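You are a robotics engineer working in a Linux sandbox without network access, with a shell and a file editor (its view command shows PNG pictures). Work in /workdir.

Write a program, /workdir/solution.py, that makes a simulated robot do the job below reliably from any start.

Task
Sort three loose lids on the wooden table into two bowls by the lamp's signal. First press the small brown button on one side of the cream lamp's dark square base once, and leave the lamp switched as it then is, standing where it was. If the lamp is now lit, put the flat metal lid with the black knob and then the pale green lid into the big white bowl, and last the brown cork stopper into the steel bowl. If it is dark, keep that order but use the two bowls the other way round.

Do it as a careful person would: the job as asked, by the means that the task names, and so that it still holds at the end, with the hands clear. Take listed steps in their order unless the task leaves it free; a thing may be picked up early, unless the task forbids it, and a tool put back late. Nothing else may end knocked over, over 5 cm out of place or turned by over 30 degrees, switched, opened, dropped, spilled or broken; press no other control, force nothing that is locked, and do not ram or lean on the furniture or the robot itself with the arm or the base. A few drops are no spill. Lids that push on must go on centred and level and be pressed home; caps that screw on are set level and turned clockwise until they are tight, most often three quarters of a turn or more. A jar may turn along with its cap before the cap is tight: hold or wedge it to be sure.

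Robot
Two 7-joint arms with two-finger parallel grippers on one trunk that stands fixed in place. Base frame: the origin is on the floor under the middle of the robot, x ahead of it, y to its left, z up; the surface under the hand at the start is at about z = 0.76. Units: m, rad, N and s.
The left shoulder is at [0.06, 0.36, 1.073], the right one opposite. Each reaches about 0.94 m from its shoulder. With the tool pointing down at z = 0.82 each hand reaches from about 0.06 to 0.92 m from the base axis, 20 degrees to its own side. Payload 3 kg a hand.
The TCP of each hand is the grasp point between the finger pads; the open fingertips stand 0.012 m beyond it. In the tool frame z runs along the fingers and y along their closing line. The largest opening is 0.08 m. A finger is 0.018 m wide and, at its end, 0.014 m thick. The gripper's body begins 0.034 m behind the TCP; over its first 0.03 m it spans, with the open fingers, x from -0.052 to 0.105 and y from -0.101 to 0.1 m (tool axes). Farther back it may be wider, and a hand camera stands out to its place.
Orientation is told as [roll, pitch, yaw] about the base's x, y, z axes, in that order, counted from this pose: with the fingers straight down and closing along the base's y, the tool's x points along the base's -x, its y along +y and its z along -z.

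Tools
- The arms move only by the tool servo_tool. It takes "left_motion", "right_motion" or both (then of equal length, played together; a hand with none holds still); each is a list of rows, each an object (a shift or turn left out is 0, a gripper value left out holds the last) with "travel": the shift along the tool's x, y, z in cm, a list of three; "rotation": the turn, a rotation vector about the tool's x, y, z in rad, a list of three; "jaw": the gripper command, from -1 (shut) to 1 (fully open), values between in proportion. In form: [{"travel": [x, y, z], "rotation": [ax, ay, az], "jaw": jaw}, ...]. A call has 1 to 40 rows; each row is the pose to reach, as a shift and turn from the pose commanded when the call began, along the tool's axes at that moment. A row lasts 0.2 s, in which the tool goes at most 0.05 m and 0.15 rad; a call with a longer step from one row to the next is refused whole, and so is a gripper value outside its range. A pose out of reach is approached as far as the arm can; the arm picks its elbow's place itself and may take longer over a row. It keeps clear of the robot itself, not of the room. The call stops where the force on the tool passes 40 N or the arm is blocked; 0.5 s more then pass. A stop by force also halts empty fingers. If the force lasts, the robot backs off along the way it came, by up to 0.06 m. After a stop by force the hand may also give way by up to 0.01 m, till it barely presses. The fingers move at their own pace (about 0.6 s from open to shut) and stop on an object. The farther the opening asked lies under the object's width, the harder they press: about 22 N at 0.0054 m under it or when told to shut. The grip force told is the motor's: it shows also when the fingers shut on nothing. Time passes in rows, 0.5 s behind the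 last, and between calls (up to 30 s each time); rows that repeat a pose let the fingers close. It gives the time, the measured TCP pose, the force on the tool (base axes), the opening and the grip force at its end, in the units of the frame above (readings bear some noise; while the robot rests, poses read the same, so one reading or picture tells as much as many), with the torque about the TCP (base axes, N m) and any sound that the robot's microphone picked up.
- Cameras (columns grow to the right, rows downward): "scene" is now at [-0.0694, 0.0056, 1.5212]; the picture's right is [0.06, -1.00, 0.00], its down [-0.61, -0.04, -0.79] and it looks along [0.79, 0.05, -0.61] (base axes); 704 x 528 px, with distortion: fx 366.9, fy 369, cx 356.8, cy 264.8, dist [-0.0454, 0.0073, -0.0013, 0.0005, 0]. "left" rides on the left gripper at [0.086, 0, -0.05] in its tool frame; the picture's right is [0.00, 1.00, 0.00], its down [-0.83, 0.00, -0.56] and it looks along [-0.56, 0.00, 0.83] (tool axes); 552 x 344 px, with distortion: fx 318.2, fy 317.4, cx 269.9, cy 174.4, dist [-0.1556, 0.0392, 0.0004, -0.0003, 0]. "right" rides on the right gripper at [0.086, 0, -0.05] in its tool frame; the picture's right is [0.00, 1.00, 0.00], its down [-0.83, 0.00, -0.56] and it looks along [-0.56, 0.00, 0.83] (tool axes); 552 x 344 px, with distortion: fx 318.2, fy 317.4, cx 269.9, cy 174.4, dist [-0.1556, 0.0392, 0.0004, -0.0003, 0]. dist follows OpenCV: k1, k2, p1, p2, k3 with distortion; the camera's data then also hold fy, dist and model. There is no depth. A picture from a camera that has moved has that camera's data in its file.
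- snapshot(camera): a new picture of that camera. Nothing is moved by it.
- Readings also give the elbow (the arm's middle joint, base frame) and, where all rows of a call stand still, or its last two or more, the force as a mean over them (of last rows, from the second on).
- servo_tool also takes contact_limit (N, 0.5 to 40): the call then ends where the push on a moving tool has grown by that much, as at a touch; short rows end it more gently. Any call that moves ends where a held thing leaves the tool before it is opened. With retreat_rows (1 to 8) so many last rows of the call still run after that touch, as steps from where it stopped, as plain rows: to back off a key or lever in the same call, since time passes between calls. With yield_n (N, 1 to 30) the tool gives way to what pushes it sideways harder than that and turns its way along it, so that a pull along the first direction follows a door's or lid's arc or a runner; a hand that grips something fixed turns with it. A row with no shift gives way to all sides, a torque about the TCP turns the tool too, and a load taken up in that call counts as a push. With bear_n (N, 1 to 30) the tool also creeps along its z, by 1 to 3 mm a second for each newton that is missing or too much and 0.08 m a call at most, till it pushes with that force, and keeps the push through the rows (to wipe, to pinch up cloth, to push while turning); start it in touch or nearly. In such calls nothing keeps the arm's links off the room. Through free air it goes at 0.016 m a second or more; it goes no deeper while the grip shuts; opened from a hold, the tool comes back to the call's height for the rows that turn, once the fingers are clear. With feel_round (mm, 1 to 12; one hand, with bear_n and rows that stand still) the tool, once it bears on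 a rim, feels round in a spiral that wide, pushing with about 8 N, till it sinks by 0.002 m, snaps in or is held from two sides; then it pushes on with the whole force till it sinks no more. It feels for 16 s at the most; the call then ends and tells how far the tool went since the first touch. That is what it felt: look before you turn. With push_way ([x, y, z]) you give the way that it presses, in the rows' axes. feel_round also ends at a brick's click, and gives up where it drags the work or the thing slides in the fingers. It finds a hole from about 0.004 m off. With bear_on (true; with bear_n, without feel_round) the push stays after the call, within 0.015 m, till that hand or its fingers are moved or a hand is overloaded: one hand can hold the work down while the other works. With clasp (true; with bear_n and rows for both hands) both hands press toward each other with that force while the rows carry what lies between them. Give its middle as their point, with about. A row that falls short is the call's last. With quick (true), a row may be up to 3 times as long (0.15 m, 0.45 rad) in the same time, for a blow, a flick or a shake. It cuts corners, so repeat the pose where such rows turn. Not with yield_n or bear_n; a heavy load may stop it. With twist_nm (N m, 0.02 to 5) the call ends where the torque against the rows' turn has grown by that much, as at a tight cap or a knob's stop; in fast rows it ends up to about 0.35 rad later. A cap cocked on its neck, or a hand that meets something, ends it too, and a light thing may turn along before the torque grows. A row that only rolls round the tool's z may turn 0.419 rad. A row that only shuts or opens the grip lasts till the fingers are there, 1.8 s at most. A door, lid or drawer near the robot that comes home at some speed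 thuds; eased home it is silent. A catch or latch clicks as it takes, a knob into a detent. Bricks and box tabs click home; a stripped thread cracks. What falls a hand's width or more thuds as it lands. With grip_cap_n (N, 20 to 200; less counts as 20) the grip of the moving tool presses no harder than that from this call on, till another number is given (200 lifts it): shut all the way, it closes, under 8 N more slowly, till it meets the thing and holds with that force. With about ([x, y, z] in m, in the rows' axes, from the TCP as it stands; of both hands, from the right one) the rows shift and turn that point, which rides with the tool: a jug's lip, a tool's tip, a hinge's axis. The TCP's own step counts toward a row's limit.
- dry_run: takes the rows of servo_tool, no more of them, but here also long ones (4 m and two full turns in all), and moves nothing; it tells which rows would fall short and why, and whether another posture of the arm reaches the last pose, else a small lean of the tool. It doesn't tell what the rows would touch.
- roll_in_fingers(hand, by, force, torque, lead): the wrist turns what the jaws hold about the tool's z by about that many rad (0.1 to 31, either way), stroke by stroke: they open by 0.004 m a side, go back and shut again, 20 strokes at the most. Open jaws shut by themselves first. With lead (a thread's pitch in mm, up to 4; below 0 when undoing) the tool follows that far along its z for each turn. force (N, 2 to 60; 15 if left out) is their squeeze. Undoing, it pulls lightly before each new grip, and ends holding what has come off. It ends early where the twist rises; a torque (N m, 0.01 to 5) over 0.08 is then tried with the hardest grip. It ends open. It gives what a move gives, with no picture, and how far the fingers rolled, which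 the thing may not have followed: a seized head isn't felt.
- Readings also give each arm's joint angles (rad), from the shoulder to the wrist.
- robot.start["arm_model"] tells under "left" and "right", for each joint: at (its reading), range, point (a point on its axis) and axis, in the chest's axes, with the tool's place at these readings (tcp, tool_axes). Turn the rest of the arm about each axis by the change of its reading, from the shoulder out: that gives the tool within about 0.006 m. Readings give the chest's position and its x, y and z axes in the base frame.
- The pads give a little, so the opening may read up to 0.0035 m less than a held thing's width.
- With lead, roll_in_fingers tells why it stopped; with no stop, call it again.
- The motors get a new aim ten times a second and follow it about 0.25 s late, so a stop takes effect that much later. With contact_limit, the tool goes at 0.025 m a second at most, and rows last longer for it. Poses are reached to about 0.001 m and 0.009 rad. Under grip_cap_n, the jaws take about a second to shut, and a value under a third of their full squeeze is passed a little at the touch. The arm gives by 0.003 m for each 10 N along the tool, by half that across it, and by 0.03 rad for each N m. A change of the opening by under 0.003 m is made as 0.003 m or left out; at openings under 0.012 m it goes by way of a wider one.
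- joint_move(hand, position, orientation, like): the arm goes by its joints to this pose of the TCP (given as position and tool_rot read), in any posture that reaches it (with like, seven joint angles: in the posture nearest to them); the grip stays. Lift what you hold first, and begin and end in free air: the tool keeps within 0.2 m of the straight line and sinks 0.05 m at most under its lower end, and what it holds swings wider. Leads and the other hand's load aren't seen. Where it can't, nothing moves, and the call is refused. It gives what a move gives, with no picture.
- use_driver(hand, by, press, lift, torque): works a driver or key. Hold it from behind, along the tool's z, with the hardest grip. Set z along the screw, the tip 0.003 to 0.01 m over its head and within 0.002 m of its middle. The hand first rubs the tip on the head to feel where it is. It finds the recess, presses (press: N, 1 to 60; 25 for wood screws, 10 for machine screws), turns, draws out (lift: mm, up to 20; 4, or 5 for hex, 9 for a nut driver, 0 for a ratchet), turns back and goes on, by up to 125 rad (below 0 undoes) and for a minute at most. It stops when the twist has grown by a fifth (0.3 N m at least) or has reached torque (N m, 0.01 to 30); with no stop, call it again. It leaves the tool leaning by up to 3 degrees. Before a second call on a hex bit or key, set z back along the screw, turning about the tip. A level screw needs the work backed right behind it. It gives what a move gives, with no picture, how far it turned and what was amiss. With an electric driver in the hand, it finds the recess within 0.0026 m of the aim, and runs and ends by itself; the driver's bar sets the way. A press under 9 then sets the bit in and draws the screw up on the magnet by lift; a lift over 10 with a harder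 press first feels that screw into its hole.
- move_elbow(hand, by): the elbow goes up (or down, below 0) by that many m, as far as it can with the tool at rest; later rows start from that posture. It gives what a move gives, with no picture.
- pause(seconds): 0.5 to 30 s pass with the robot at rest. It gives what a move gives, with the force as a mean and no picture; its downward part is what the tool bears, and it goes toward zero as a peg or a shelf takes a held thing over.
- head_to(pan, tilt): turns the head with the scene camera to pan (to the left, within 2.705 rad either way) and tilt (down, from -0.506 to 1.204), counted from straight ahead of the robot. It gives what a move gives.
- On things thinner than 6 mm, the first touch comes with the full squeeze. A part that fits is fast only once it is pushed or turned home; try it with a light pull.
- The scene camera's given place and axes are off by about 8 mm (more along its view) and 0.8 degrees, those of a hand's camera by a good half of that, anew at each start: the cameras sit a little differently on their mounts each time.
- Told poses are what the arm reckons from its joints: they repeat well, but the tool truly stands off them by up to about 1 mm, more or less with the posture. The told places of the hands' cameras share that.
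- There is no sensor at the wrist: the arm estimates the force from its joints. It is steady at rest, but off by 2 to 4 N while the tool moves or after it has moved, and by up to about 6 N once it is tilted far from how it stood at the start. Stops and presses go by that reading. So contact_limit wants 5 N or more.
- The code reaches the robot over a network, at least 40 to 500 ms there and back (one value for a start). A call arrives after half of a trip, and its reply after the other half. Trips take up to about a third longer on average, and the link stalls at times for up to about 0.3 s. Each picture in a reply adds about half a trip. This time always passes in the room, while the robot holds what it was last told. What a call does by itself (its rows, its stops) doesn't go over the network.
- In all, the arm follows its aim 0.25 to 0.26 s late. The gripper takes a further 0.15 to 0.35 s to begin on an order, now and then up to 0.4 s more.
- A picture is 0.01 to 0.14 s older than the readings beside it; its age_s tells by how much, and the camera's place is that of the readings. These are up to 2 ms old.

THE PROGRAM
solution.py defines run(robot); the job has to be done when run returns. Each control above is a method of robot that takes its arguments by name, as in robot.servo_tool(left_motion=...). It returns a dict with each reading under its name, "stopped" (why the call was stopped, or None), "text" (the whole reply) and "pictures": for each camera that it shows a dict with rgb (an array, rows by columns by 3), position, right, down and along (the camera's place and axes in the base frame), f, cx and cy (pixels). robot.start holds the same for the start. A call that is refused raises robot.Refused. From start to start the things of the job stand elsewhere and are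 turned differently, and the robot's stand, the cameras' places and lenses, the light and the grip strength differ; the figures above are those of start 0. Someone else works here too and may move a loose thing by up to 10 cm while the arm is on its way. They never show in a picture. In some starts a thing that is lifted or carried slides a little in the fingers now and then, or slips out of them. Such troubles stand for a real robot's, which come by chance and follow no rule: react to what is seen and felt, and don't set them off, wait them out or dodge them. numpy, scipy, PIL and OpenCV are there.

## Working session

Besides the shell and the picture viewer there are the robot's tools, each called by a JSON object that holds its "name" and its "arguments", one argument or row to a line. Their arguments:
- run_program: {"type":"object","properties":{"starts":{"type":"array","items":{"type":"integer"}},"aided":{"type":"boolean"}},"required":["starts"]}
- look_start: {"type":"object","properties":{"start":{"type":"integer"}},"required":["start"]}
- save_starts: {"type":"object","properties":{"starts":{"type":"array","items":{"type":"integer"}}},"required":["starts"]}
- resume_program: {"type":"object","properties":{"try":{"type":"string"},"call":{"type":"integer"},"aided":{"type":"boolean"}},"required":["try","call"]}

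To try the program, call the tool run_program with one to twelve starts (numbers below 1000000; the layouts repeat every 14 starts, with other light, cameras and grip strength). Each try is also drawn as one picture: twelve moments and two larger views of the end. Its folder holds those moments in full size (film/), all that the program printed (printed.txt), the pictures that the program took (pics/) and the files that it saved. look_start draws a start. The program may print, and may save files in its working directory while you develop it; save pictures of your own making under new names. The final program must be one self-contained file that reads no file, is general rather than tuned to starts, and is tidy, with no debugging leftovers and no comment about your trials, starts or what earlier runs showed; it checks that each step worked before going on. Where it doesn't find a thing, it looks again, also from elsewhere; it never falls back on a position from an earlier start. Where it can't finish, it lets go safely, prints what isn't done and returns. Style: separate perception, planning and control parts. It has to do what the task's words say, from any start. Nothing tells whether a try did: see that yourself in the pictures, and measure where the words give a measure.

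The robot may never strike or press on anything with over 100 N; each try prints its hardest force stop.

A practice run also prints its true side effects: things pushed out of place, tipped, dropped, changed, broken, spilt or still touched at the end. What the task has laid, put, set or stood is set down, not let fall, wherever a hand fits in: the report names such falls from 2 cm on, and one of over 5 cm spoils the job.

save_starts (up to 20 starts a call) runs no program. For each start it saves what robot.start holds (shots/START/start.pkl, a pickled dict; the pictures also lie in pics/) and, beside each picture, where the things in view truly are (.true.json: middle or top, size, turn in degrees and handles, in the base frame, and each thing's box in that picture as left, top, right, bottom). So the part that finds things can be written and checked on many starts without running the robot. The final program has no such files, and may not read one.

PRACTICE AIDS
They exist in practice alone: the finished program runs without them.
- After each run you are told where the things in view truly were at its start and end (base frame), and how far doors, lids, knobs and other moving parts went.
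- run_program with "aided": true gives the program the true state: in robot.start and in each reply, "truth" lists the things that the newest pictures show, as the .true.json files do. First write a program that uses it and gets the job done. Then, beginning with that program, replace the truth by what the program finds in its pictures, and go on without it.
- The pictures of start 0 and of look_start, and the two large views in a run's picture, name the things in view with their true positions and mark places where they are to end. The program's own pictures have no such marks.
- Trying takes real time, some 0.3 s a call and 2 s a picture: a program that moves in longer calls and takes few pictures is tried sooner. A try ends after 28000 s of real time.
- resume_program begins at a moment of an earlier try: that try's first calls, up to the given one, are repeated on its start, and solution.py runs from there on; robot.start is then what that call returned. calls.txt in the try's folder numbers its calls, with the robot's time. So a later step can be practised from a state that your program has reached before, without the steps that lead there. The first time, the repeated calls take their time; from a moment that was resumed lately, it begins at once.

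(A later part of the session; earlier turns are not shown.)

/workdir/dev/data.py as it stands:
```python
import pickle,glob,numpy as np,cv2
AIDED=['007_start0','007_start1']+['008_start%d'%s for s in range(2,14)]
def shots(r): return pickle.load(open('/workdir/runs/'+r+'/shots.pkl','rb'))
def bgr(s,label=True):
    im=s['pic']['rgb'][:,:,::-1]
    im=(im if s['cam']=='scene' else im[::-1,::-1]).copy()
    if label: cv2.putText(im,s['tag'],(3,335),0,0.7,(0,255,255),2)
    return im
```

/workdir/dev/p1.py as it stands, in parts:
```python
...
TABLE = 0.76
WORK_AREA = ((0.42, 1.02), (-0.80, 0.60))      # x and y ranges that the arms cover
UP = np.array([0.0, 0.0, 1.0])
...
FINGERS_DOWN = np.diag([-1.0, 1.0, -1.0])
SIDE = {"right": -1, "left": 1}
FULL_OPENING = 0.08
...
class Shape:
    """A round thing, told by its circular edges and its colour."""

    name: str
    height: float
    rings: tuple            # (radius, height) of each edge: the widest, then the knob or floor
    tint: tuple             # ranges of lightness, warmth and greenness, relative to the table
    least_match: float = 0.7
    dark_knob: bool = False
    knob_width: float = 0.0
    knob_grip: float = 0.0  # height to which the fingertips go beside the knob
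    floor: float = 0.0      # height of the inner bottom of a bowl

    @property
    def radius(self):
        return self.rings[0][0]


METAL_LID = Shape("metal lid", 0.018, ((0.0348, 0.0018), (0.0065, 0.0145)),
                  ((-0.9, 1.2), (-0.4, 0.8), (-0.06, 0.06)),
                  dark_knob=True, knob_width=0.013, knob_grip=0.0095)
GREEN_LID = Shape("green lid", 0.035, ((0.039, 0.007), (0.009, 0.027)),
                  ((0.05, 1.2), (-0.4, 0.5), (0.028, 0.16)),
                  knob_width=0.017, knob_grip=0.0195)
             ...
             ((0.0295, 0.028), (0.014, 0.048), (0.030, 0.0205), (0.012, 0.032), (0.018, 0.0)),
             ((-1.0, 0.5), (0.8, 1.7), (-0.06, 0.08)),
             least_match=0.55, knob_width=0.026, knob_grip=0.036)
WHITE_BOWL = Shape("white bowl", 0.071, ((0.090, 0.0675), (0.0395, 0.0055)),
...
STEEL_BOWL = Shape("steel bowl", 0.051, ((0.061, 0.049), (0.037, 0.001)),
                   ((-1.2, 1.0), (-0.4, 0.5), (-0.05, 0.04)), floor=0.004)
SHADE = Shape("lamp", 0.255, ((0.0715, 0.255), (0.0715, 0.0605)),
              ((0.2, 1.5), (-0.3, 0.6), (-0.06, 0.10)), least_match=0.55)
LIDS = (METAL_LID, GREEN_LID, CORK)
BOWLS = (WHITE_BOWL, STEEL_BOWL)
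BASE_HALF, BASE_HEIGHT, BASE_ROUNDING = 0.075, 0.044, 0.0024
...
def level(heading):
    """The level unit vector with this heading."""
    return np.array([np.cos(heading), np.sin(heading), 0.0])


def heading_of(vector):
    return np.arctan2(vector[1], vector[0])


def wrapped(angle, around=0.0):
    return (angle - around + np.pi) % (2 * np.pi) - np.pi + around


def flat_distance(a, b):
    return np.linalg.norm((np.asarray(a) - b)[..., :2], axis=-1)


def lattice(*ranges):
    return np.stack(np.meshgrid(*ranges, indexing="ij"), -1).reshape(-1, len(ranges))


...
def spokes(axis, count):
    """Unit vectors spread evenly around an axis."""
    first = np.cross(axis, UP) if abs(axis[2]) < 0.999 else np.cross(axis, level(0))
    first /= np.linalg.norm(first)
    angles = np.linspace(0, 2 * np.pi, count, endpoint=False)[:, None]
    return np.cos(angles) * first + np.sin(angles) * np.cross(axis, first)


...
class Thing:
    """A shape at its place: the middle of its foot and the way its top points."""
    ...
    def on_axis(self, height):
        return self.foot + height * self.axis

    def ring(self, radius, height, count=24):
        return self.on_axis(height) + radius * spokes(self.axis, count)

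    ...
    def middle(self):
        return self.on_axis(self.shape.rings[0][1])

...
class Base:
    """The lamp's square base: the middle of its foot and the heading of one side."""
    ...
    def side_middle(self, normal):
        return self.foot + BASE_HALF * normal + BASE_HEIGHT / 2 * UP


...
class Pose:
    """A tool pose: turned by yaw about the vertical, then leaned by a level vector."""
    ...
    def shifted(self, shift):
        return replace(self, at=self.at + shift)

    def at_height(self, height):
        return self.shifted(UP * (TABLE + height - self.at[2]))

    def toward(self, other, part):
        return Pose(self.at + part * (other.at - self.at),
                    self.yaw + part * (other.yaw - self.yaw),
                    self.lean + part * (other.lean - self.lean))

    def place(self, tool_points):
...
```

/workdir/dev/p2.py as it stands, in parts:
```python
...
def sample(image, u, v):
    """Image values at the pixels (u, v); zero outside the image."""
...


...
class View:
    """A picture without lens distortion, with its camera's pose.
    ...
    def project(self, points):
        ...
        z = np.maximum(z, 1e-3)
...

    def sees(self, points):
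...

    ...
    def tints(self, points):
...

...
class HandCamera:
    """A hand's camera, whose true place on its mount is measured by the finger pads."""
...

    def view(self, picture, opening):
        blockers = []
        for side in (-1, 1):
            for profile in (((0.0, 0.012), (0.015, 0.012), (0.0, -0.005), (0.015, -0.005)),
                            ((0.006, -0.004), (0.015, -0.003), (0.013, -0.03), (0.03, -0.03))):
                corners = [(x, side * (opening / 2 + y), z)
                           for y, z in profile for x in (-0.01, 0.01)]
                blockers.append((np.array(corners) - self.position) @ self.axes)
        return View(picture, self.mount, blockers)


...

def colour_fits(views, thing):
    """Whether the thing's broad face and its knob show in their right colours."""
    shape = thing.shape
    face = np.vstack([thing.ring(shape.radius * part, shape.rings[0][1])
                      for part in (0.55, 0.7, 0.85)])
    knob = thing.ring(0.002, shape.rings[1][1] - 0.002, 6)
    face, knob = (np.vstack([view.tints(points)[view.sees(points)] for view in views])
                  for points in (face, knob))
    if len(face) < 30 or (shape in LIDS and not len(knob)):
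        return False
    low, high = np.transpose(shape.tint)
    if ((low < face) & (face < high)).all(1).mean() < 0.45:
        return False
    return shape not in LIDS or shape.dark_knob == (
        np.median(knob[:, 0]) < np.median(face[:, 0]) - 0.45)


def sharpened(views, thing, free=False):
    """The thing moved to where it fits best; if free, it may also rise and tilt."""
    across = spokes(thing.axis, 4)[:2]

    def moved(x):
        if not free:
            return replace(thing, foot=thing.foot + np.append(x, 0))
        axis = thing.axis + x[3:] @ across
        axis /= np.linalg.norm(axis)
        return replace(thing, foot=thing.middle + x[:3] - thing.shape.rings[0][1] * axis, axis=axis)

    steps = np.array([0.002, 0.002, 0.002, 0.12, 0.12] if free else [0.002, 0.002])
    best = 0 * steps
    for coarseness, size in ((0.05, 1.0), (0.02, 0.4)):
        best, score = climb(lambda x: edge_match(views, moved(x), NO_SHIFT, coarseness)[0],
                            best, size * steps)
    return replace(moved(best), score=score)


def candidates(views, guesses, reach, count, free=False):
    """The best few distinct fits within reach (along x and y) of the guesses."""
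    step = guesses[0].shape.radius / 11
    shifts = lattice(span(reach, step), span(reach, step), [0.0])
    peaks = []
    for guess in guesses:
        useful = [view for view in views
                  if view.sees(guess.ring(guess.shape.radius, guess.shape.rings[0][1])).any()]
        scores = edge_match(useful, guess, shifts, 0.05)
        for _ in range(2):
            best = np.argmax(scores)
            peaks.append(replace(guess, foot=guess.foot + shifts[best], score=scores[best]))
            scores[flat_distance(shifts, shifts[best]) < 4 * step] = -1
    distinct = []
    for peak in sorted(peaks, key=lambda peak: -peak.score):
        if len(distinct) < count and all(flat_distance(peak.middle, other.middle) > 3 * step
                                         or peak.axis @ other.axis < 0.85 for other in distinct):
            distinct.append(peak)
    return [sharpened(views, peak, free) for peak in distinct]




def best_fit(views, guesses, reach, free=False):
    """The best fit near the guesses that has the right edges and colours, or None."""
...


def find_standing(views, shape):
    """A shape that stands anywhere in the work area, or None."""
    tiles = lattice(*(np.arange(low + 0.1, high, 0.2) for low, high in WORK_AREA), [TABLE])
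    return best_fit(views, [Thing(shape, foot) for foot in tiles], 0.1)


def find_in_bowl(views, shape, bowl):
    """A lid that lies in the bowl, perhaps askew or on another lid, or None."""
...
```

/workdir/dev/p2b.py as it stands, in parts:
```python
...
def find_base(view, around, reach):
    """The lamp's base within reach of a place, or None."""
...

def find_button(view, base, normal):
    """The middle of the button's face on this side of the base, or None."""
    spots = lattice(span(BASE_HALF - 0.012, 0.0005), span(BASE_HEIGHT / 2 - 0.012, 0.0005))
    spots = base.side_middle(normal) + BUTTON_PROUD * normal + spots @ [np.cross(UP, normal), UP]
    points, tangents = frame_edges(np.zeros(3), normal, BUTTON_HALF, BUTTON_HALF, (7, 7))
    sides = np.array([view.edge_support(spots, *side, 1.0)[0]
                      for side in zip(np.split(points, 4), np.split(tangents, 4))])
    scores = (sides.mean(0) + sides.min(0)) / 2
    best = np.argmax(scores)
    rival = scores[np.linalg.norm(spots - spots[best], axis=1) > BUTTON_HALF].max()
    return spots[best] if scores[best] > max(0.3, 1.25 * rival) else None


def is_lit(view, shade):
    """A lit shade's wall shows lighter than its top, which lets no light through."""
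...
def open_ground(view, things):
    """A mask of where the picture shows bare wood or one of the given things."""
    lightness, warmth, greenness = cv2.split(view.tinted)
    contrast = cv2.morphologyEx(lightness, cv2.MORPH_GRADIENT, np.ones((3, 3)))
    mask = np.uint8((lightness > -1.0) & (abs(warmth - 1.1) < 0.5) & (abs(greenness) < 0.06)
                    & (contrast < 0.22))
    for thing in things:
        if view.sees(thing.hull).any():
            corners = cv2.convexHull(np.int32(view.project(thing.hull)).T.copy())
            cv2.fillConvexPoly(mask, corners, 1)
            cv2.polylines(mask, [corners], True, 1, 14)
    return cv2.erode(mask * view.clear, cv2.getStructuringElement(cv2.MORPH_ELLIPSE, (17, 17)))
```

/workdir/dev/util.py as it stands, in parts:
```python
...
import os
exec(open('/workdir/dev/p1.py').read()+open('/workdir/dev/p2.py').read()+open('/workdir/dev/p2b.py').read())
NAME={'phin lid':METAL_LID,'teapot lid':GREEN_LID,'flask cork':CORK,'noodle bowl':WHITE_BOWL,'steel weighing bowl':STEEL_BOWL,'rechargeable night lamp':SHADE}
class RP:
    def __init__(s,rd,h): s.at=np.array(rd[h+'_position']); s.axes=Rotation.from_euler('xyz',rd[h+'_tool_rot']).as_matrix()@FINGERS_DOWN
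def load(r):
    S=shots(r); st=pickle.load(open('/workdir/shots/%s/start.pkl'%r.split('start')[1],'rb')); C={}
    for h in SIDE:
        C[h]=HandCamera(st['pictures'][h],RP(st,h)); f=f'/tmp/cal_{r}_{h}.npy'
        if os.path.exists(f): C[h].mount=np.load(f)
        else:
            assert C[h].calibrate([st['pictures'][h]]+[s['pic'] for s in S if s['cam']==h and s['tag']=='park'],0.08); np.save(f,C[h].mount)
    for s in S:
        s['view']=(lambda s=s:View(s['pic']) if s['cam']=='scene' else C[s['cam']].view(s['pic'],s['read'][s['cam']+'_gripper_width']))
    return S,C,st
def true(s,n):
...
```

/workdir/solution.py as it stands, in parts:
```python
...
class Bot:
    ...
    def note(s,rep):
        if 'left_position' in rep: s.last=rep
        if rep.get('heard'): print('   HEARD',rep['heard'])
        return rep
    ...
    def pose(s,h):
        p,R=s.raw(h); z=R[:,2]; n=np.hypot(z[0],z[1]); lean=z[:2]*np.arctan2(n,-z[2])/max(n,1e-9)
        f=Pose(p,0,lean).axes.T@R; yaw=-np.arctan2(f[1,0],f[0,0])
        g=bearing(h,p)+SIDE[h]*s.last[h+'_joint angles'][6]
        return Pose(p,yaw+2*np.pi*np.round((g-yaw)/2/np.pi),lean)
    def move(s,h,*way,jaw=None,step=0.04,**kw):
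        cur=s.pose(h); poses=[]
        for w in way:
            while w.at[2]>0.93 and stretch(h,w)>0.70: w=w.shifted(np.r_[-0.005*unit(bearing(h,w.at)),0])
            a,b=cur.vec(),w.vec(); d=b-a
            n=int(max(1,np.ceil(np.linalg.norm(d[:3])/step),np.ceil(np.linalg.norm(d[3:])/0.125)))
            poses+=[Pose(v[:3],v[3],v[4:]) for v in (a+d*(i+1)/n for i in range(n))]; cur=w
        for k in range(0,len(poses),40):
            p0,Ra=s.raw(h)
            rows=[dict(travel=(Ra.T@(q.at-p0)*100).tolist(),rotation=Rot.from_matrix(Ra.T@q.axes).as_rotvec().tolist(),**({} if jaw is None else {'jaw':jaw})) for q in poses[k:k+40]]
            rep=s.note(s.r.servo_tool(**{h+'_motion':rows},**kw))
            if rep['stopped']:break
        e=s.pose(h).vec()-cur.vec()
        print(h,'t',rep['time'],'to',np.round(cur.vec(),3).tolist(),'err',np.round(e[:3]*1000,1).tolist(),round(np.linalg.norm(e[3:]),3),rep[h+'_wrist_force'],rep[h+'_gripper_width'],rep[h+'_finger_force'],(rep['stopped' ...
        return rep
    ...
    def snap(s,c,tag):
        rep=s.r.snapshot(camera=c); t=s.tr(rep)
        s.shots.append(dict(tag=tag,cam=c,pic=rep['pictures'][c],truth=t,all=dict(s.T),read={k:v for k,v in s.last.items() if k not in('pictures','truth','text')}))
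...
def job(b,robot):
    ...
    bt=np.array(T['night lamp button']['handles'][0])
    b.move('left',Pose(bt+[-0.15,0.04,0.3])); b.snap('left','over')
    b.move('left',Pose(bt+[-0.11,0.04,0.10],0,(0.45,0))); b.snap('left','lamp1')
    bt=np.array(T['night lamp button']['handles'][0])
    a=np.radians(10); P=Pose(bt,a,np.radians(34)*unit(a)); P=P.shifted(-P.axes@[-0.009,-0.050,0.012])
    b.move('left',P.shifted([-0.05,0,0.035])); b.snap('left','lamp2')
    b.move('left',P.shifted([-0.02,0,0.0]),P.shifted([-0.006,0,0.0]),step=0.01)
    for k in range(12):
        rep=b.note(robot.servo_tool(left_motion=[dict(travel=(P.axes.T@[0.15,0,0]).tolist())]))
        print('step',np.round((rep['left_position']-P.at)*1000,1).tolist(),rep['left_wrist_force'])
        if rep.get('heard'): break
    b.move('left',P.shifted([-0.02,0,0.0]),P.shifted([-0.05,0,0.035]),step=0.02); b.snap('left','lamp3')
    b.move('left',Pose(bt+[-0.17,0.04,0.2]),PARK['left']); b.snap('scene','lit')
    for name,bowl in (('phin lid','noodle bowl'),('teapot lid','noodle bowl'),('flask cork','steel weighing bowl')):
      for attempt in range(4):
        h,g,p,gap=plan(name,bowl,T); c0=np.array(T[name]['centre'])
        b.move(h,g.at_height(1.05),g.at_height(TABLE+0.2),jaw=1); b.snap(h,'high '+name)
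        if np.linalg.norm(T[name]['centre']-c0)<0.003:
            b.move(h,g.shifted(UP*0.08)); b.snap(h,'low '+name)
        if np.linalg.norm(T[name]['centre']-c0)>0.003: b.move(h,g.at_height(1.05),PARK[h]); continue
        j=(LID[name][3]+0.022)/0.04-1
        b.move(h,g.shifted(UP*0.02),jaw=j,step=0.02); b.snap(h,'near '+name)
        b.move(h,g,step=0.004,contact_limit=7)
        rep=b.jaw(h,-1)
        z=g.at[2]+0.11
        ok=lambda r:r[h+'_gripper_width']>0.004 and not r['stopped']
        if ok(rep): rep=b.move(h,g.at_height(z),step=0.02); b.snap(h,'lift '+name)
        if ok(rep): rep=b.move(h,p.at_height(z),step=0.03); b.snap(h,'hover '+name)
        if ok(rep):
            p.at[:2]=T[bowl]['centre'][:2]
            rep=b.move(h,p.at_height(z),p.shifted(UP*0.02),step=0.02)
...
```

View /workdir/pics/z.png

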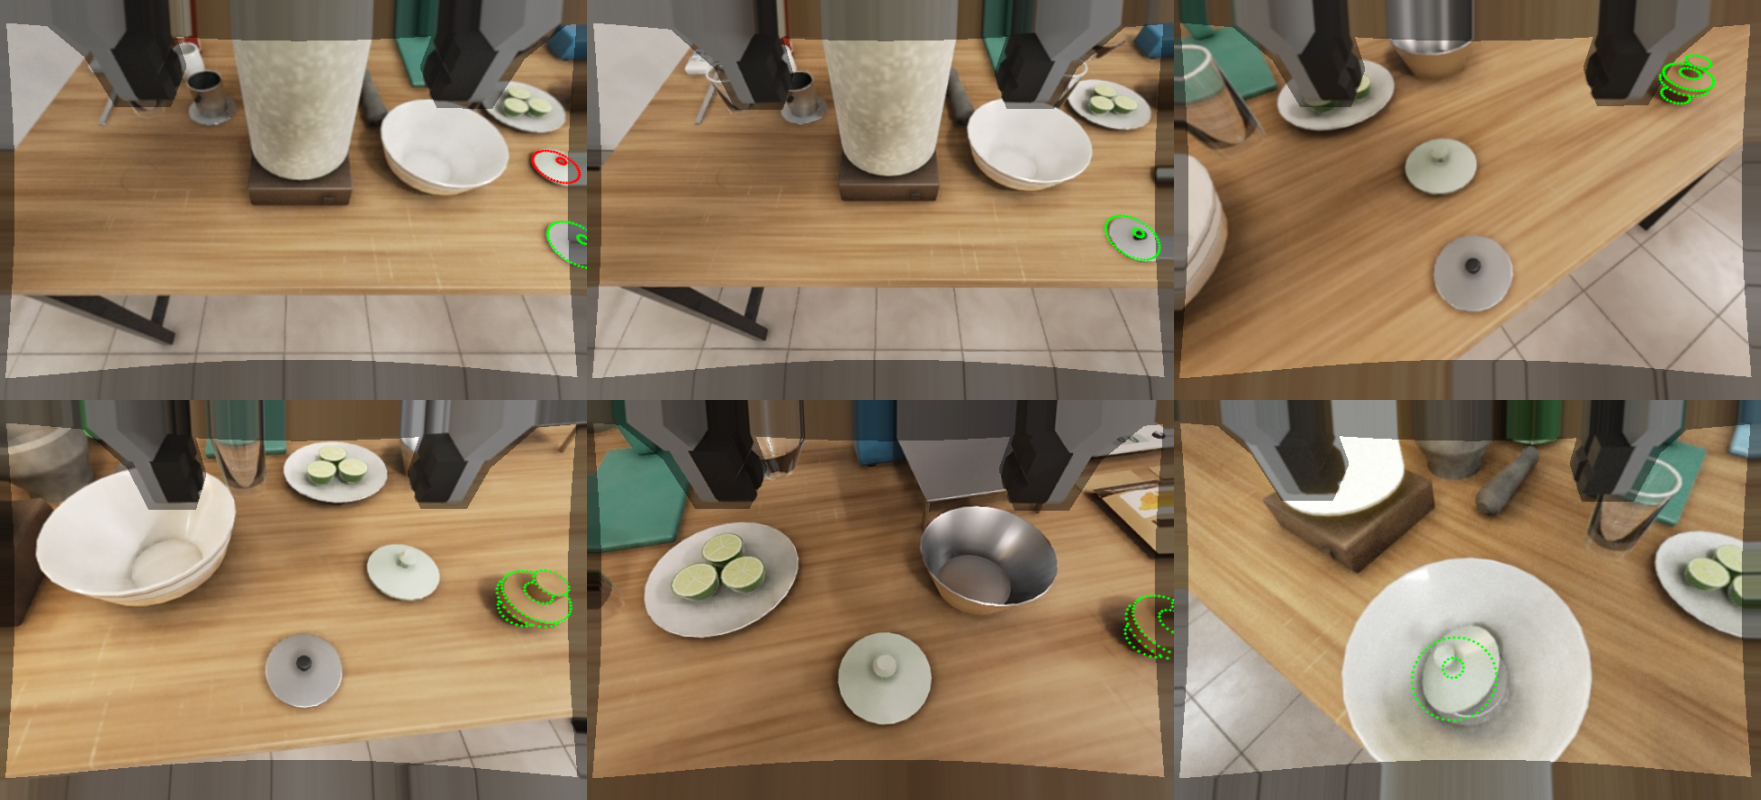

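```bash
cd /workdir/dev && python3 - <<'E'
s=open('p2.py').read()
s=s.replace('''        useful = [view for view in views
                  if view.sees(guess.ring(guess.shape.radius, guess.shape.rings[0][1])).any()]
''','''        useful = [view for view in views if view.sees(guess.middle + shifts).any()]
''')
a=s.index('def colour_fits'); b=s.index('def sharpened')
s=s[:a]+'''def colour_fits(views, thing):
    """Whether the thing's broad face and its knob show in their right colours."""
    shape = thing.shape
    parts = (0.3, 0.55, 0.7, 0.85) if shape.floor else (0.55, 0.7, 0.85)
    face = np.vstack([thing.ring(shape.radius * part, shape.rings[0][1]) for part in parts])
    knob = thing.ring(0.003, shape.rings[1][1] - 0.002, 6)
    face, knob = (np.vstack([view.tints(points)[view.sees(points)] for view in views])
                  for points in (face, knob))
    if len(face) < 30 or (shape in LIDS and not len(knob)):
        return False
    # Shiny things mirror the wood in part, so their cooler parts tell their warmth.
    tint = [np.percentile(channel, rank) for channel, rank in zip(face.T, (50, 25, 80))]
    if not all(low < value < high for value, (low, high) in zip(tint, shape.tint)):
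        return False
    if shape.dark_knob:
        return np.percentile(knob[:, 0], 25) < tint[0] - 0.6
    return shape not in LIDS or np.median(knob[:, 0]) > tint[0] - 0.5


'''+s[b:]
open('p2.py','w').write(s)
s=open('p1.py').read()
s=s.replace("((-0.9, 1.2), (-0.4, 0.8), (-0.06, 0.06))","((-0.9, 1.2), (-0.4, 0.7), (-0.05, 0.045))").replace("(-0.4, 0.5), (0.028, 0.16)","(-0.4, 0.5), (0.035, 0.16)").replace("((-1.0, 0.5), (0.8, 1.7), (-0.06, 0.08))","((-1.0, 0.5), (0.75, 1.6), (-0.05, 0.06))").replace("least_match=0.55, knob","least_match=0.58, knob").replace("(-0.4, 0.5), (-0.05, 0.04))","(-0.4, 0.6), (-0.05, 0.09))")
open('p1.py','w').write(s)
s=open('p2b.py').read()
s=s.replace('''    mask = np.uint8((lightness > -1.0) & (abs(warmth - 1.1) < 0.5) & (abs(greenness) < 0.06)
                    & (contrast < 0.22))
''','''    mask = np.uint8((abs(warmth - 1.3) < 0.7) & (abs(greenness + 0.02) < 0.09) & (contrast < 0.22))
''')
open('p2b.py','w').write(s)
E
cat > p3.py <<'E'


# ======================================================================
# Planning
# ======================================================================

TRAVEL_HEIGHT = 0.33        # the whole hand passes over the lamp
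CLEAR_HEIGHT = 0.24         # below this the hand goes straight up and down
CLUTTER_HEIGHT = 0.11       # things without a model are taken to be this tall
WRIST_REACH = 0.708
LEANS = np.radians([0, 8, 16, -8, -16, -24, -30, -36, -42])    # below 0 the camera is uppermost
MOST_FALL = 0.035


def box(low, high, step):
    return lattice(*(np.linspace(a, b, int(np.ceil((b - a) / step)) + 1)
                     for a, b in zip(low, high)))


CAMERA_PLACE = np.array([0.086, 0.0, -0.05])
HAND_BODY = np.vstack([
    box((-0.020, -0.100, -0.034), (0.020, 0.100, -0.034), 0.008),
    box((-0.028, -0.100, -0.110), (0.028, 0.100, -0.060), 0.030),
    box((-0.052, -0.017, -0.045), (-0.020, 0.017, -0.045), 0.008),
    box((-0.040, -0.040, -0.240), (0.040, 0.040, -0.120), 0.040),
    [(x, y, z) for y in (-0.013, 0.0, 0.013)
     for x, z in ((0.076, -0.056), (0.086, -0.049), (0.096, -0.042), (0.104, -0.053),
                  (0.113, -0.065))]])


def finger_points(opening):
    finger = box((-0.009, opening / 2, -0.012), (0.009, opening / 2 + 0.015, 0.012), 0.012)
    return np.vstack([finger, finger * (1, -1, 1)])


@dataclass
class Scene:
    """What is known of the table: the things of the job, and pictures of its open ground."""

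    things: dict = field(default_factory=dict)
    base: Base = None
    ground: list = field(default_factory=list)

    def gaps(self, points, leave_out=()):
        """Each point's distance from the nearest known thing."""
        gaps = [gaps_to(thing, points) for shape, thing in self.things.items()
                if shape not in leave_out]
        if self.base and Base not in leave_out:
            beyond = np.maximum((points - self.base.foot) @ np.transpose(self.base.normals)
                                - BASE_HALF, 0)
            above = np.maximum(points[..., 2] - TABLE - BASE_HEIGHT, 0)
            gaps.append(np.hypot(np.linalg.norm(beyond, axis=-1), above))
        return np.min(gaps, axis=0)

    def doubt(self, points):
        """How many of the points might lie in some unknown thing."""
        free = points[:, 2] > TABLE + CLUTTER_HEIGHT
        for view, mask in self.ground:
            free |= sample(mask, *view.project(points)) > 0.5
        return np.count_nonzero(~free)

    def seat_in(self, bowl, shape):
        """Where a lid's foot comes to rest in a bowl, on top of what is in it."""
        tops = [thing.on_axis(thing.shape.height)[2] - TABLE for thing in self.things.values()
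                if thing.shape in LIDS and thing.shape is not shape and bowl.holds(thing)]
        return bowl.on_axis(max([bowl.shape.floor, *tops]))


def gaps_to(thing, points):
    """Each point's distance from a thing, taken as an upright cylinder, hollow for a bowl."""
    shape = thing.shape
    hull = np.vstack([thing.hull, thing.on_axis(shape.height)])
    out = flat_distance(points, thing.middle)
    beside = out - flat_distance(hull, thing.middle).max()
    if shape.floor:
        inner = np.interp(points[..., 2] - TABLE, (0, shape.height),
                          (shape.rings[1][0], shape.radius - 0.008))
        beside = np.maximum(beside, inner - out)
    return np.hypot(np.maximum(beside, 0), np.maximum(points[..., 2] - hull[:, 2].max(), 0))


# ---------------------------------------------------------------- reach

def shoulder(hand):
    return np.array([0.06, 0.36 * SIDE[hand], 1.073])


def bearing(hand, point):
    return heading_of(point - shoulder(hand))


def nearest_hand(point):
    return "left" if point[1] > 0 else "right"


def within_reach(hand, pose):
    fingers = pose.axes[:, 2]
    flange = pose.at - 0.207 * fingers - shoulder(hand)
    outward = flange - (flange @ fingers) * fingers
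    return np.linalg.norm(flange - 0.088 * outward / np.linalg.norm(outward)) < WRIST_REACH


def drawn_in(hand, pose):
    """The pose, moved toward the shoulder as far as it has to be."""
    for step in np.arange(0, 1, 0.005):
        nearer = pose.shifted(-step * level(bearing(hand, pose.at)))
        if within_reach(hand, nearer):
            break
    return nearer


def wrist_yaw(hand, point, yaw):
    """The yaw, give or take whole turns, that is nearest to the middle of the wrist's range."""
    return wrapped(yaw, bearing(hand, point) - 0.78 * SIDE[hand])


def strain(hand, pose):
    """How awkward a working pose is for the arm; infinite where it can't come down to it."""
    outward = bearing(hand, pose.at)
    spin, lean = pose.yaw - outward, np.linalg.norm(pose.lean)
    if (abs(spin + 0.78 * SIDE[hand]) > 2.65 or pose.lean @ level(outward) < 0.6 * lean
            or not within_reach(hand, pose)
            or not within_reach(hand, pose.at_height(CLEAR_HEIGHT))):
        return np.inf
    return 0.5 * lean + 0.05 * abs(spin)


def crowding(scene, points, leave_out):
    """A cost for coming near other things; infinite for touching a known one."""
    gap = scene.gaps(points, leave_out).min()
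    if gap < 0.006:
        return np.inf
    return 50 * max(0.0, 0.025 - gap) + 0.15 * np.log1p(scene.doubt(points))


def cheapest(options):
    """The (cost, plan) of least finite cost, else (inf, None)."""
    return min([(np.inf, None), *options], key=lambda option: option[0])


# ---------------------------------------------------------------- looking

def rest_pose(hand):
    return Pose(np.array([0.30, 0.62 * SIDE[hand], TABLE + TRAVEL_HEIGHT + 0.01]))


def overlook(hand, point, back=0.08, turn=0.0):
    """A high pose from which the hand's camera has the point in view."""
    yaw = bearing(hand, point) - turn * SIDE[hand]
    return drawn_in(hand, Pose(point - back * level(yaw), yaw).at_height(TRAVEL_HEIGHT))


def survey_rounds():
    """Rows of (hand, pose) that show the work area, each row from other places."""
    for x, ys in ((0.52, (-0.52, -0.28, -0.04, 0.18)), (0.70, (0.40, 0.10, -0.20, -0.55)),
                  (0.42, (-0.65, -0.35, 0.05, 0.35))):
        points = [np.array([x, y, TABLE + TRAVEL_HEIGHT]) for y in ys]
        yield [(nearest_hand(point), Pose(point)) for point in points]


def side_look(base, normal):
    """A pose from which the hand's camera faces one side of the lamp's base."""
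    return Pose(base.side_middle(normal) + 0.115 * normal + 0.10 * UP,
                heading_of(-normal), -0.45 * normal)


def in_sight(scene, pose, lid):
    """Whether no known thing stands between the hand's camera and the lid."""
    eye = pose.place(CAMERA_PLACE)
    rim = lid.ring(0.5 * lid.shape.radius, lid.shape.rings[0][1], 6)
    rays = eye + np.linspace(0, 1, 16)[:, None, None] * (rim - eye)
    return scene.gaps(rays, (lid.shape,)).min() > 0


# ---------------------------------------------------------------- pressing

@dataclass
class Press:
    """The pose in which one finger's corner just touches the button, and the way out."""

    touch: Pose
    normal: np.ndarray

    def off(self, out, up=0.0):
        return self.touch.shifted(out * self.normal + up * UP)


def plan_press(scene, hand, button, normal):
    """The roomiest way to put a fingertip on the button, or None.

    The hand is swung so that its other finger and its body stay off the lamp.
    """
    options = []
    for finger, swing, lean in itertools.product((-1, 1), (0.17, 0.26, 0.35), (0.54, 0.58)):
        yaw = heading_of(-normal) - finger * swing
        pose = Pose(button, yaw, lean * level(yaw))
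        press = Press(pose.shifted(button - pose.place((-0.009, 0.050 * finger, 0.012))), normal)
        if within_reach(hand, press.off(-0.01)):
            swept = np.vstack([press.off(out).place(HAND_BODY) for out in (-0.002, 0.02, 0.05)])
            options.append((crowding(scene, swept, ()) + swing, press))
    return cheapest(options)[1]


# ---------------------------------------------------------------- moving lids

@dataclass
class Grasp:
    """How a hand takes a lid as it lies."""

    hand: str
    lid: Thing
    pose: Pose
    width: float

    def carried(self, pose):
        """The lid's hull with the hand at another pose."""
        return pose.place((self.lid.hull - self.pose.at) @ self.pose.axes)

    def over(self, seat, yaw):
        """The hand's pose at this yaw with the lid resting on the seat."""
        turn = Rotation.from_rotvec((yaw - self.pose.yaw) * UP)
        return Pose(seat + turn.apply(self.pose.at - self.lid.foot), yaw,
                    turn.apply(self.pose.lean))


def all_yaws(hand, point):
    return wrist_yaw(hand, point, bearing(hand, point) + np.radians(np.arange(0, 360, 12)))


def plan_grasp(scene, hand, lid, lean):
    """The cheapest grasp of the lid's knob with this hand and lean, as (cost, grasp)."""
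    shape, options = lid.shape, []
    tips_below = 0.012 * np.cos(lean) + 0.009 * abs(np.sin(lean))
    points = np.vstack([HAND_BODY, finger_points(shape.knob_width + 0.022)])
    for yaw in all_yaws(hand, lid.foot):
        pose = Pose(lid.on_axis(shape.knob_grip) + tips_below * UP, yaw, lean * level(yaw))
        cost = strain(hand, pose)
        if np.isfinite(cost):
            cost += crowding(scene, pose.place(points), (shape,))
            cost += 0.6 * (not in_sight(scene, pose.shifted(0.02 * UP), lid))
            options.append((cost, Grasp(hand, lid, pose, shape.knob_width)))
    return cheapest(options)


def plan_release(scene, grasp, seat, bowl=None):
    """The cheapest pose in which to let go of the lid on a seat, as (cost, pose).

    In a bowl the hand goes as deep as its body, which is wider than the rim, allows.
    """
    options = []
    falls = np.arange(0, MOST_FALL, 0.001)
    leave_out = (grasp.lid.shape, bowl and bowl.shape)
    for yaw in all_yaws(grasp.hand, seat):
        pose = grasp.over(seat, yaw)
        cost = strain(grasp.hand, pose) + 0.05 * abs(yaw - grasp.pose.yaw)
        if np.isfinite(cost) and bowl:
            gaps = gaps_to(bowl, pose.place(HAND_BODY) + falls[:, None, None] * UP).min(1)
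            fall = min(falls[gaps > 0.0025], default=MOST_FALL)
            pose = pose.shifted(fall * UP)
            cost += 150 * fall if fall < MOST_FALL else np.inf
        if np.isfinite(cost):
            options.append((cost + crowding(scene, pose.place(HAND_BODY), leave_out), pose))
    return cheapest(options)


def plan_move(scene, lid, seat, bowl=None):
    """The grasp with which one hand best brings the lid to the seat, or None."""
    options = []
    for hand, lean in itertools.product(SIDE, LEANS):
        cost, grasp = plan_grasp(scene, hand, lid, lean)
        if grasp:
            options.append((cost + plan_release(scene, grasp, seat, bowl)[0], grasp))
    return cheapest(options)[1]


def free_spots(scene, shape, near):
    """Places on the bare table with room for a lid and a hand, the nearest first."""
    spots = lattice(*(np.arange(low, high, 0.04) for low, high in WORK_AREA), [TABLE])
    spots = spots[scene.gaps(spots, (shape,)) > shape.radius + 0.03]
    patch = np.vstack([radius * spokes(UP, 12) for radius in (0.02, 0.055)])
    return [spot for spot in spots[np.argsort(flat_distance(spots, near))]
            if not scene.doubt(spot + patch)]


def plan_transfer(scene, lid, bowl):
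    """A grasp, and a place to hand the lid over at if no hand reaches both it and the bowl."""
    seat = scene.seat_in(bowl, lid.shape)
    grasp = plan_move(scene, lid, seat, bowl)
    if grasp:
        return grasp, None
    between_arms = np.array([WORK_AREA[0][0], (lid.foot[1] + seat[1]) / 4, TABLE])
    for spot in free_spots(scene, lid.shape, between_arms)[:16:2]:
        grasp = plan_move(scene, lid, spot)
        if grasp and plan_move(scene, Thing(lid.shape, spot), seat, bowl):
            return grasp, spot
    return None, None


def plan_carry(scene, grasp, start, end):
    """Poses that take the held lid from above start to above end, clear of what is between."""
    count = int(max(flat_distance(start.at, end.at) / 0.025, abs(end.yaw - start.yaw) / 0.12)) + 2
    poses = [start.toward(end, part).at_height(grasp.pose.at[2] - grasp.lid.foot[2])
             for part in np.linspace(0, 1, count)]

    def least_lift(pose):
        lid, body = grasp.carried(pose), pose.place(HAND_BODY)
        for lift in np.arange(0.03, TRAVEL_HEIGHT - 0.05, 0.01):
            if (scene.gaps(lid + lift * UP, (grasp.lid.shape,)).min() > 0.012
                    and scene.gaps(body + lift * UP, (grasp.lid.shape,)).min() > 0.005
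                    and not scene.doubt(np.vstack([lid, body]) + lift * UP)):
                break
        return lift + 0.015

    lifts = [least_lift(pose) for pose in poses]
    return [pose.shifted(max(lifts[max(k - 1, 0):k + 2]) * UP) for k, pose in enumerate(poses)]
E
cat > p4.py <<'E'


# ======================================================================
# Control
# ======================================================================

ATTEMPTS = 8
TOUCH = 7.0                 # the push at which a guarded move ends


class Setback(Exception):
    """A step did not work out."""


class Link:
    """The robot's controls, with its latest readings and the clicks heard so far."""

    def __init__(self, robot):
        self.robot = robot
        self.readings = robot.start
        self.clicks = 0

    def call(self, control, **arguments):
        try:
            reply = getattr(self.robot, control)(**arguments)
        except self.robot.Refused as refusal:
            raise Setback(f"{control} was refused: {refusal}") from refusal
        self.clicks += "click" in str(reply.get("heard"))
        if "left_position" in reply:
            self.readings = reply
        return reply

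    def picture(self, camera):
        return self.call("snapshot", camera=camera)["pictures"][camera]


class Arm:
    """One arm with its gripper and camera."""

    def __init__(self, link, hand):
        self.link, self.hand = link, hand
        self.first_picture = link.robot.start["pictures"][hand]
        self.camera = HandCamera(self.first_picture, self.pose)

    def reading(self, name):
        return np.array(self.link.readings[f"{self.hand}_{name}"], float)

    @property
    def opening(self):
        return float(self.reading("gripper_width"))

    @property
    def pose(self):
        at = self.reading("position")
        axes = Rotation.from_euler("xyz", self.reading("tool_rot")).as_matrix() @ FINGERS_DOWN
        aside = axes[:, 2] * (1, 1, 0)
        lean = aside / np.sinc(np.arccos(np.clip(-axes[2, 2], -1, 1)) / np.pi)
        turn = Pose(at, 0.0, lean).axes.T @ axes
        wrist = bearing(self.hand, at) + SIDE[self.hand] * self.reading("joint angles")[6]
        return Pose(at, wrapped(-heading_of(turn[:, 0]), wrist), lean)

    def play(self, rows, opening=None, touch=None):
        if opening is not None:
            jaw = float(np.clip(2 * opening / FULL_OPENING - 1, -1, 1))
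            rows = [{**row, "jaw": jaw} for row in rows]
        limit = {"contact_limit": touch} if touch else {}
        return self.link.call("servo_tool", **{f"{self.hand}_motion": rows}, **limit)["stopped"]

    def try_move(self, *way, pace=0.04, opening=None, touch=None):
        """Go through the poses by at most pace per row; tell why the arm stopped short, if so."""
        poses = [self.pose]
        for goal in way:
            last = poses[-1]
            turn = np.hypot(goal.yaw - last.yaw, np.linalg.norm(goal.lean - last.lean))
            count = int(max(np.linalg.norm(goal.at - last.at) / pace, turn / 0.122)) + 1
            poses += [last.toward(goal, (k + 1) / count) for k in range(count)]
        poses = poses[1:] + [way[-1]]
        for first in range(0, len(poses), 40):
            now = self.pose
            rows = [{"travel": (100 * (pose.at - now.at) @ now.axes).tolist(),
                     "rotation": Rotation.from_matrix(now.axes.T @ pose.axes).as_rotvec().tolist()}
                    for pose in poses[first:first + 40]]
            stopped = self.play(rows, opening, touch)
            if stopped:
                return stopped
        now = self.pose
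        if np.linalg.norm(now.at - way[-1].at) > 0.005 or abs(now.axes - way[-1].axes).max() > 0.05:
            return "the pose is out of reach"
        return None

    def move(self, *way, **manner):
        trouble = self.try_move(*way, **manner)
        if trouble:
            raise Setback(f"the {self.hand} arm stopped short: {trouble}")

    def set_opening(self, opening):
        self.play([{}, {}], opening)

    def rise(self):
        """Go straight up from among the things."""
        pose = self.pose
        if pose.at[2] < TABLE + CLEAR_HEIGHT - 0.01:
            self.move(drawn_in(self.hand, pose.at_height(CLEAR_HEIGHT)), pace=0.025)

    def travel(self, goal):
        """Bring the empty hand to the goal, by a way above everything on the table."""
        self.rise()
        high = [drawn_in(self.hand, pose.at_height(TRAVEL_HEIGHT)) for pose in (self.pose, goal)]
        way = [drawn_in(self.hand, high[0].toward(high[1], part)) for part in np.linspace(0, 1, 4)]
        if goal.at[2] < TABLE + CLEAR_HEIGHT:
            way.append(drawn_in(self.hand, goal.at_height(CLEAR_HEIGHT)))
        self.move(*way, goal, opening=FULL_OPENING)

    def look(self, held=None):
        """A view from the hand's camera; held is the hull of what hides part of it."""
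        return self.camera.view(self.link.picture(self.hand), self.opening, held)

    def holds(self, grasp):
        return self.opening > 0.4 * grasp.width and self.reading("finger_force") > 5


class Senses:
    """Moves the cameras about, one arm at a time, and keeps the scene up to date."""

    def __init__(self, link):
        self.link = link
        self.arms = {hand: Arm(link, hand) for hand in SIDE}
        self.scene = Scene()

    def rest(self, hands=tuple(SIDE)):
        for hand in hands:
            if np.linalg.norm(self.arms[hand].pose.at - rest_pose(hand).at) > 0.02:
                self.arms[hand].travel(rest_pose(hand))

    def arm_alone(self, hand):
        """This arm, with the other one out of its way."""
        self.rest([other for other in SIDE if other != hand])
        return self.arms[hand]

    def look_from(self, hand, pose):
        arm = self.arm_alone(hand)
        arm.travel(pose)
        return arm.look()

    def looks_at(self, point):
        """Views of a place from one direction after another."""
        out = [hand for hand, arm in self.arms.items() if flat_distance(arm.pose.at, point) < 0.3]
        hand = out[0] if out else nearest_hand(point)
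        for back, turn in ((0.04, 0.0), (0.10, 0.9)):
            yield self.look_from(hand, overlook(hand, point, back, turn))

    def calibrate(self):
        self.rest()
        for hand, arm in self.arms.items():
            pictures = [arm.first_picture, self.link.picture(hand)]
            if not arm.camera.calibrate(pictures, arm.opening):
                print(f"The {hand} camera does not show its fingers; its told place is used.")

    def survey(self, shapes):
        """Search the work area for these shapes; tell those that were not found."""
        missing = list(shapes)
        for stations in survey_rounds():
            views = [self.look_from(hand, drawn_in(hand, pose)) for hand, pose in stations]
            for shape in tuple(missing):
                thing = find_standing(views, shape)
                if thing:
                    self.scene.things[shape] = thing
                    missing.remove(shape)
            low = [thing for thing in self.scene.things.values() if thing.shape is not SHADE]
            self.scene.ground += [(view, open_ground(view, low)) for view in views]
            if not missing:
                break
        return missing

    def update(self, view, shape):
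        """Note where the view shows a thing that was seen before; tell whether it does."""
        old = self.scene.things[shape]
        if shape in BOWLS:
            new = tracked(view, old, 0.012) or best_fit([view], [old], 0.13)
        else:
            new = None
            for bowl in map(self.scene.things.get, BOWLS):
                if not new and flat_distance(bowl.foot, old.middle) < 0.2:
                    new = find_in_bowl([view], shape, bowl)
            guess = Thing(shape, np.append(old.middle[:2], TABLE))
            new = new or best_fit([view], [guess], 0.14)
        if new:
            self.scene.things[shape] = new
        return bool(new)

    def locate(self, shape):
        """Take a fresh look at a thing and its neighbours; tell whether it was found."""
        for view in self.looks_at(self.scene.things[shape].middle):
            seen = [other for other in BOWLS + LIDS
                    if (other is shape or view.sees(self.scene.things[other].hull).mean() > 0.9)
                    and self.update(view, other)]
            if shape in seen:
                return True
        return not self.survey([shape])

    def read_lamp(self):
        """The shade as the head's camera sees it, and whether it is lit."""
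        self.rest()
        for pan, tilt in ((0.1, 0.70), (0.5, 0.62), (-0.4, 0.62)):
            self.link.call("head_to", pan=pan, tilt=tilt)
            view = View(self.link.picture("scene"))
            shade = find_standing([view], SHADE)
            if shade:
                return shade, is_lit(view, shade)
        raise Setback("the lamp was not found")

    def note_base(self, view, reach):
        base = find_base(view, self.scene.things[SHADE].foot, reach)
        if base:
            self.scene.base = base
            self.scene.things[SHADE] = Thing(SHADE, base.foot)
        return base

    def locate_button(self):
        """The hand that looks at the button, the button's place, and the way it faces."""
        foot = self.scene.things[SHADE].foot
        hand = nearest_hand(foot)
        if not any(self.note_base(self.look_from(hand, overlook(hand, foot, 0.23, turn)), 0.12)
                   for turn in (0.0, 0.5, -0.5)):
            raise Setback("the lamp's base was not found")
        for side in sorted(self.scene.base.normals, key=lambda normal: normal[0])[:3]:
            pose = side_look(self.scene.base, side)
            for hand in sorted(SIDE, key=lambda hand: hand != nearest_hand(foot)):
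                if (side @ level(bearing(hand, pose.at)) < 0.3 and within_reach(hand, pose)
                        and self.scene.gaps(pose.place(HAND_BODY)).min() > 0.015):
                    base = self.note_base(self.look_from(hand, pose), 0.02)
                    normal = base and max(base.normals, key=side.dot)
                    button = base and find_button(self.arms[hand].look(), base, normal)
                    if button is not None:
                        return hand, button, normal
        raise Setback("the lamp's button was not found")


class Job:
    """The steps of the task, each checked before the next begins."""

    def __init__(self, robot):
        self.link = Link(robot)
        self.senses = Senses(self.link)
        self.scene = self.senses.scene
        self.grasp = None
        self.to_do = ["press the lamp's button"] + [f"sort the {lid.name}" for lid in LIDS]

    def do(self):
        self.senses.calibrate()
        self.scene.things[SHADE], was_lit = self.senses.read_lamp()
        missing = self.senses.survey(BOWLS + LIDS)
        if missing:
            raise Setback("not found: " + ", ".join(shape.name for shape in missing))
        lit = self.switch_lamp(was_lit)
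        print("The lamp is now", "lit." if lit else "dark.")
        self.to_do.pop(0)
        first, last = BOWLS if lit else BOWLS[::-1]
        for shape, bowl in zip(LIDS, (first, first, last)):
            self.put_into(shape, bowl)
            self.to_do.pop(0)

    # ------------------------------------------------------------ the lamp

    def switch_lamp(self, was_lit):
        """Press the button once and tell whether the lamp is then lit."""
        clicks = self.link.clicks
        for depth in (0.006, 0.007, 0.008, 0.008):
            try:
                self.press(*self.senses.locate_button(), depth)
            except Setback as setback:
                print(f"Pressing the button: {setback}.")
            lit = self.senses.read_lamp()[1]
            if self.link.clicks > clicks or lit != was_lit:
                return lit
        raise Setback("the button did not click and the lamp did not change")

    def press(self, hand, button, normal, depth):
        """Push in small steps till the click, slanting down so that the lamp doesn't slide."""
        arm = self.senses.arm_alone(hand)
        press = plan_press(self.scene, hand, button, normal)
        if not press:
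            raise Setback("the hand has no room at the button")
        arm.move(press.off(0.07, 0.10), press.off(0.05, 0.035), pace=0.02)
        seen = find_button(arm.look(), self.scene.base, normal)
        if seen is None or np.linalg.norm(seen - button) > 0.006:
            raise Setback("the button is not where it was")
        press.touch = press.touch.shifted(seen - button)
        clicks = self.link.clicks
        try:
            arm.move(press.off(0.02, 0.005), press.off(0.003, 0.005), pace=0.01)
            for inward in np.arange(0, depth + 0.0005, 0.001):
                if self.link.clicks > clicks:
                    break
                arm.move(press.off(-inward, max(0.002 - inward, -0.004)))
        finally:
            arm.move(press.off(0.02), press.off(0.05, 0.035), press.off(0.07, 0.10), pace=0.02)

    # ------------------------------------------------------------ the lids

    def put_into(self, shape, bowl):
        """Bring a lid into a bowl, and go on till a picture shows it there."""
        things, let_go = self.scene.things, False
        for attempt in range(ATTEMPTS + 1):
            if not self.senses.locate(shape):
                if not let_go:
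                    raise Setback(f"the {shape.name} was not found again")
                print(f"The {shape.name} was let go in the {bowl.name}, but no picture shows it.")
                return
            if things[bowl].holds(things[shape]):
                print(f"The {shape.name} is in the {bowl.name}.")
                return
            if attempt == ATTEMPTS:
                break
            grasp, spot = plan_transfer(self.scene, things[shape], things[bowl])
            if not grasp:
                raise Setback(f"no hand can bring the {shape.name} to the {bowl.name}")
            try:
                let_go = False
                self.pick_up(grasp)
                if spot is None:
                    self.set_in(bowl)
                    let_go = True
                else:
                    self.set_on([spot])
            except Setback as setback:
                print(f"Moving the {shape.name}: {setback}.")
                self.free_hand()
        raise Setback(f"the {shape.name} did not get into the {bowl.name}")

    def pick_up(self, grasp):
        """Come down on the lid in stages, following it in the picture, and grip it."""
        arm = self.senses.arm_alone(grasp.hand)
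        arm.travel(grasp.pose.at_height(CLEAR_HEIGHT))
        heights = [0.09, 0.02]
        for _ in range(6):
            above = grasp.pose.shifted(heights[0] * UP)
            arm.move(above, pace=0.02, opening=grasp.width + 0.022)
            shift = np.zeros(3)
            if in_sight(self.scene, above, grasp.lid):
                lid = tracked(arm.look(), grasp.lid, 0.012)
                if not lid:
                    raise Setback("it is no longer where it was")
                shift = lid.foot - grasp.lid.foot
                grasp = replace(grasp, lid=lid, pose=grasp.pose.shifted(shift))
            if len(heights) > 1:
                heights.pop(0)
            elif np.linalg.norm(shift) < 0.003:
                break
        arm.move(grasp.pose.shifted(0.016 * UP), grasp.pose, pace=0.004, touch=TOUCH)
        arm.set_opening(0.0)
        if abs(arm.opening - grasp.width) > 0.005:
            width = arm.opening
            arm.set_opening(grasp.width + 0.022)
            raise Setback(f"the fingers shut to {width:.3f} m, not on its knob")
        self.grasp = grasp

    def carry(self, end):
        """Lift the held lid and bring it above the pose."""
        arm = self.senses.arms[self.grasp.hand]
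        way = plan_carry(self.scene, self.grasp, arm.pose, end)
        arm.move(*(drawn_in(arm.hand, pose) for pose in way), pace=0.027)
        if not arm.holds(self.grasp):
            raise Setback("it left the fingers")

    def set_in(self, bowl_shape):
        """Carry the held lid over the bowl, check the bowl's place, and set the lid into it."""
        grasp, things = self.grasp, self.scene.things
        arm = self.senses.arms[grasp.hand]
        for _ in range(3):
            bowl = things[bowl_shape]
            seat = self.scene.seat_in(bowl, grasp.lid.shape)
            release = plan_release(self.scene, grasp, seat, bowl)[1]
            if not release:
                break
            self.carry(release)
            seen = tracked(arm.look(grasp.in_hand), bowl, 0.012)
            if seen:
                things[bowl_shape] = seen
                self.lower(release.shifted(seen.foot - bowl.foot))
                return
            arm.rise()
            if not self.senses.update(arm.look(grasp.in_hand), bowl_shape):
                break
        self.free_hand()
        self.senses.locate(bowl_shape)
        raise Setback(f"the {bowl_shape.name} is no longer where it was")

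    def set_on(self, spots):
        """Set the held lid on the first of these places that the hand can get to."""
        for spot in spots:
            release = plan_release(self.scene, self.grasp, spot)[1]
            if release:
                self.carry(release)
                self.lower(release)
                return
        raise Setback("there is no free place to set it down")

    def lower(self, release):
        """Go down till the lid rests or the hand can go no deeper, and let go."""
        arm = self.senses.arms[self.grasp.hand]
        arm.move(replace(release, at=np.append(release.at[:2], arm.pose.at[2])))
        for goal, pace in ((release.shifted(0.012 * UP), 0.005), (release, 0.0015)):
            for _ in range(2):
                if not arm.try_move(goal, pace=pace, touch=TOUCH) or not arm.holds(self.grasp):
                    break
        if not arm.holds(self.grasp):
            raise Setback("it left the fingers")
        if arm.pose.at[2] > release.at[2] + 0.025:
            raise Setback("something is in the way of setting it down")
        self.let_go()

    def let_go(self):
        grasp, self.grasp = self.grasp, None
        arm = self.senses.arms[grasp.hand]
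        shape = grasp.lid.shape
        self.scene.things[shape] = Thing(shape, np.append(arm.pose.at[:2], TABLE))
        arm.set_opening(grasp.width + 0.014)
        arm.move(arm.pose.shifted(0.03 * UP), pace=0.01)
        arm.rise()

    def free_hand(self):
        """If a lid is still held, set it on the table."""
        if self.grasp and self.senses.arms[self.grasp.hand].holds(self.grasp):
            try:
                self.set_on(free_spots(self.scene, self.grasp.lid.shape, self.grasp.lid.foot))
            except Setback as setback:
                print(f"Putting the lid back: {setback}.")
        if self.grasp:
            arm = self.senses.arms[self.grasp.hand]
            if arm.holds(self.grasp):
                arm.try_move(arm.pose.at_height(0.02), pace=0.004, touch=TOUCH)
            self.let_go()

    def withdraw(self):
        for step in (self.free_hand, self.senses.rest):
            try:
                step()
            except Setback as setback:
                print(f"Withdrawing: {setback}.")


def run(robot):
    job = Job(robot)
    try:
        job.do()
    except Setback as setback:
        print(f"Giving up: {setback}.")
    finally:
        job.withdraw()
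    print("Not done: " + "; ".join(job.to_do) + "." if job.to_do else "The job is done.")
E
python3 - <<'E'
s=open('p2.py').read()
s=s.replace('''    def view(self, picture, opening):
        blockers = []
''','''    def view(self, picture, opening, held=None):
        """The picture less the fingers and what they hold (points in the tool's axes)."""
        blockers = [] if held is None else [(held - self.position) @ self.axes]
''')
s=s.replace('''def find_standing(''','''def tracked(view, thing, reach):
    """The thing measured anew if it is still within reach of its place, else None."""
    fit = max(candidates([view], [thing], reach, 2), key=lambda fit: fit.score)
    near = flat_distance(fit.foot, thing.foot) < 1.2 * reach
    return fit if near and fit.score > 0.9 * thing.shape.least_match else None


def find_standing(''')
open('p2.py','w').write(s)
s=open('p3.py').read()
s=s.replace('''    def carried(self, pose):
        """The lid's hull with the hand at another pose."""
        return pose.place((self.lid.hull - self.pose.at) @ self.pose.axes)
''','''    @property
    def in_hand(self):
        """The lid's hull in the tool's axes."""
        return (self.lid.hull - self.pose.at) @ self.pose.axes
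''').replace("grasp.carried(pose)","pose.place(grasp.in_hand)").replace("if self.base and Base not in leave_out:","if self.base:")
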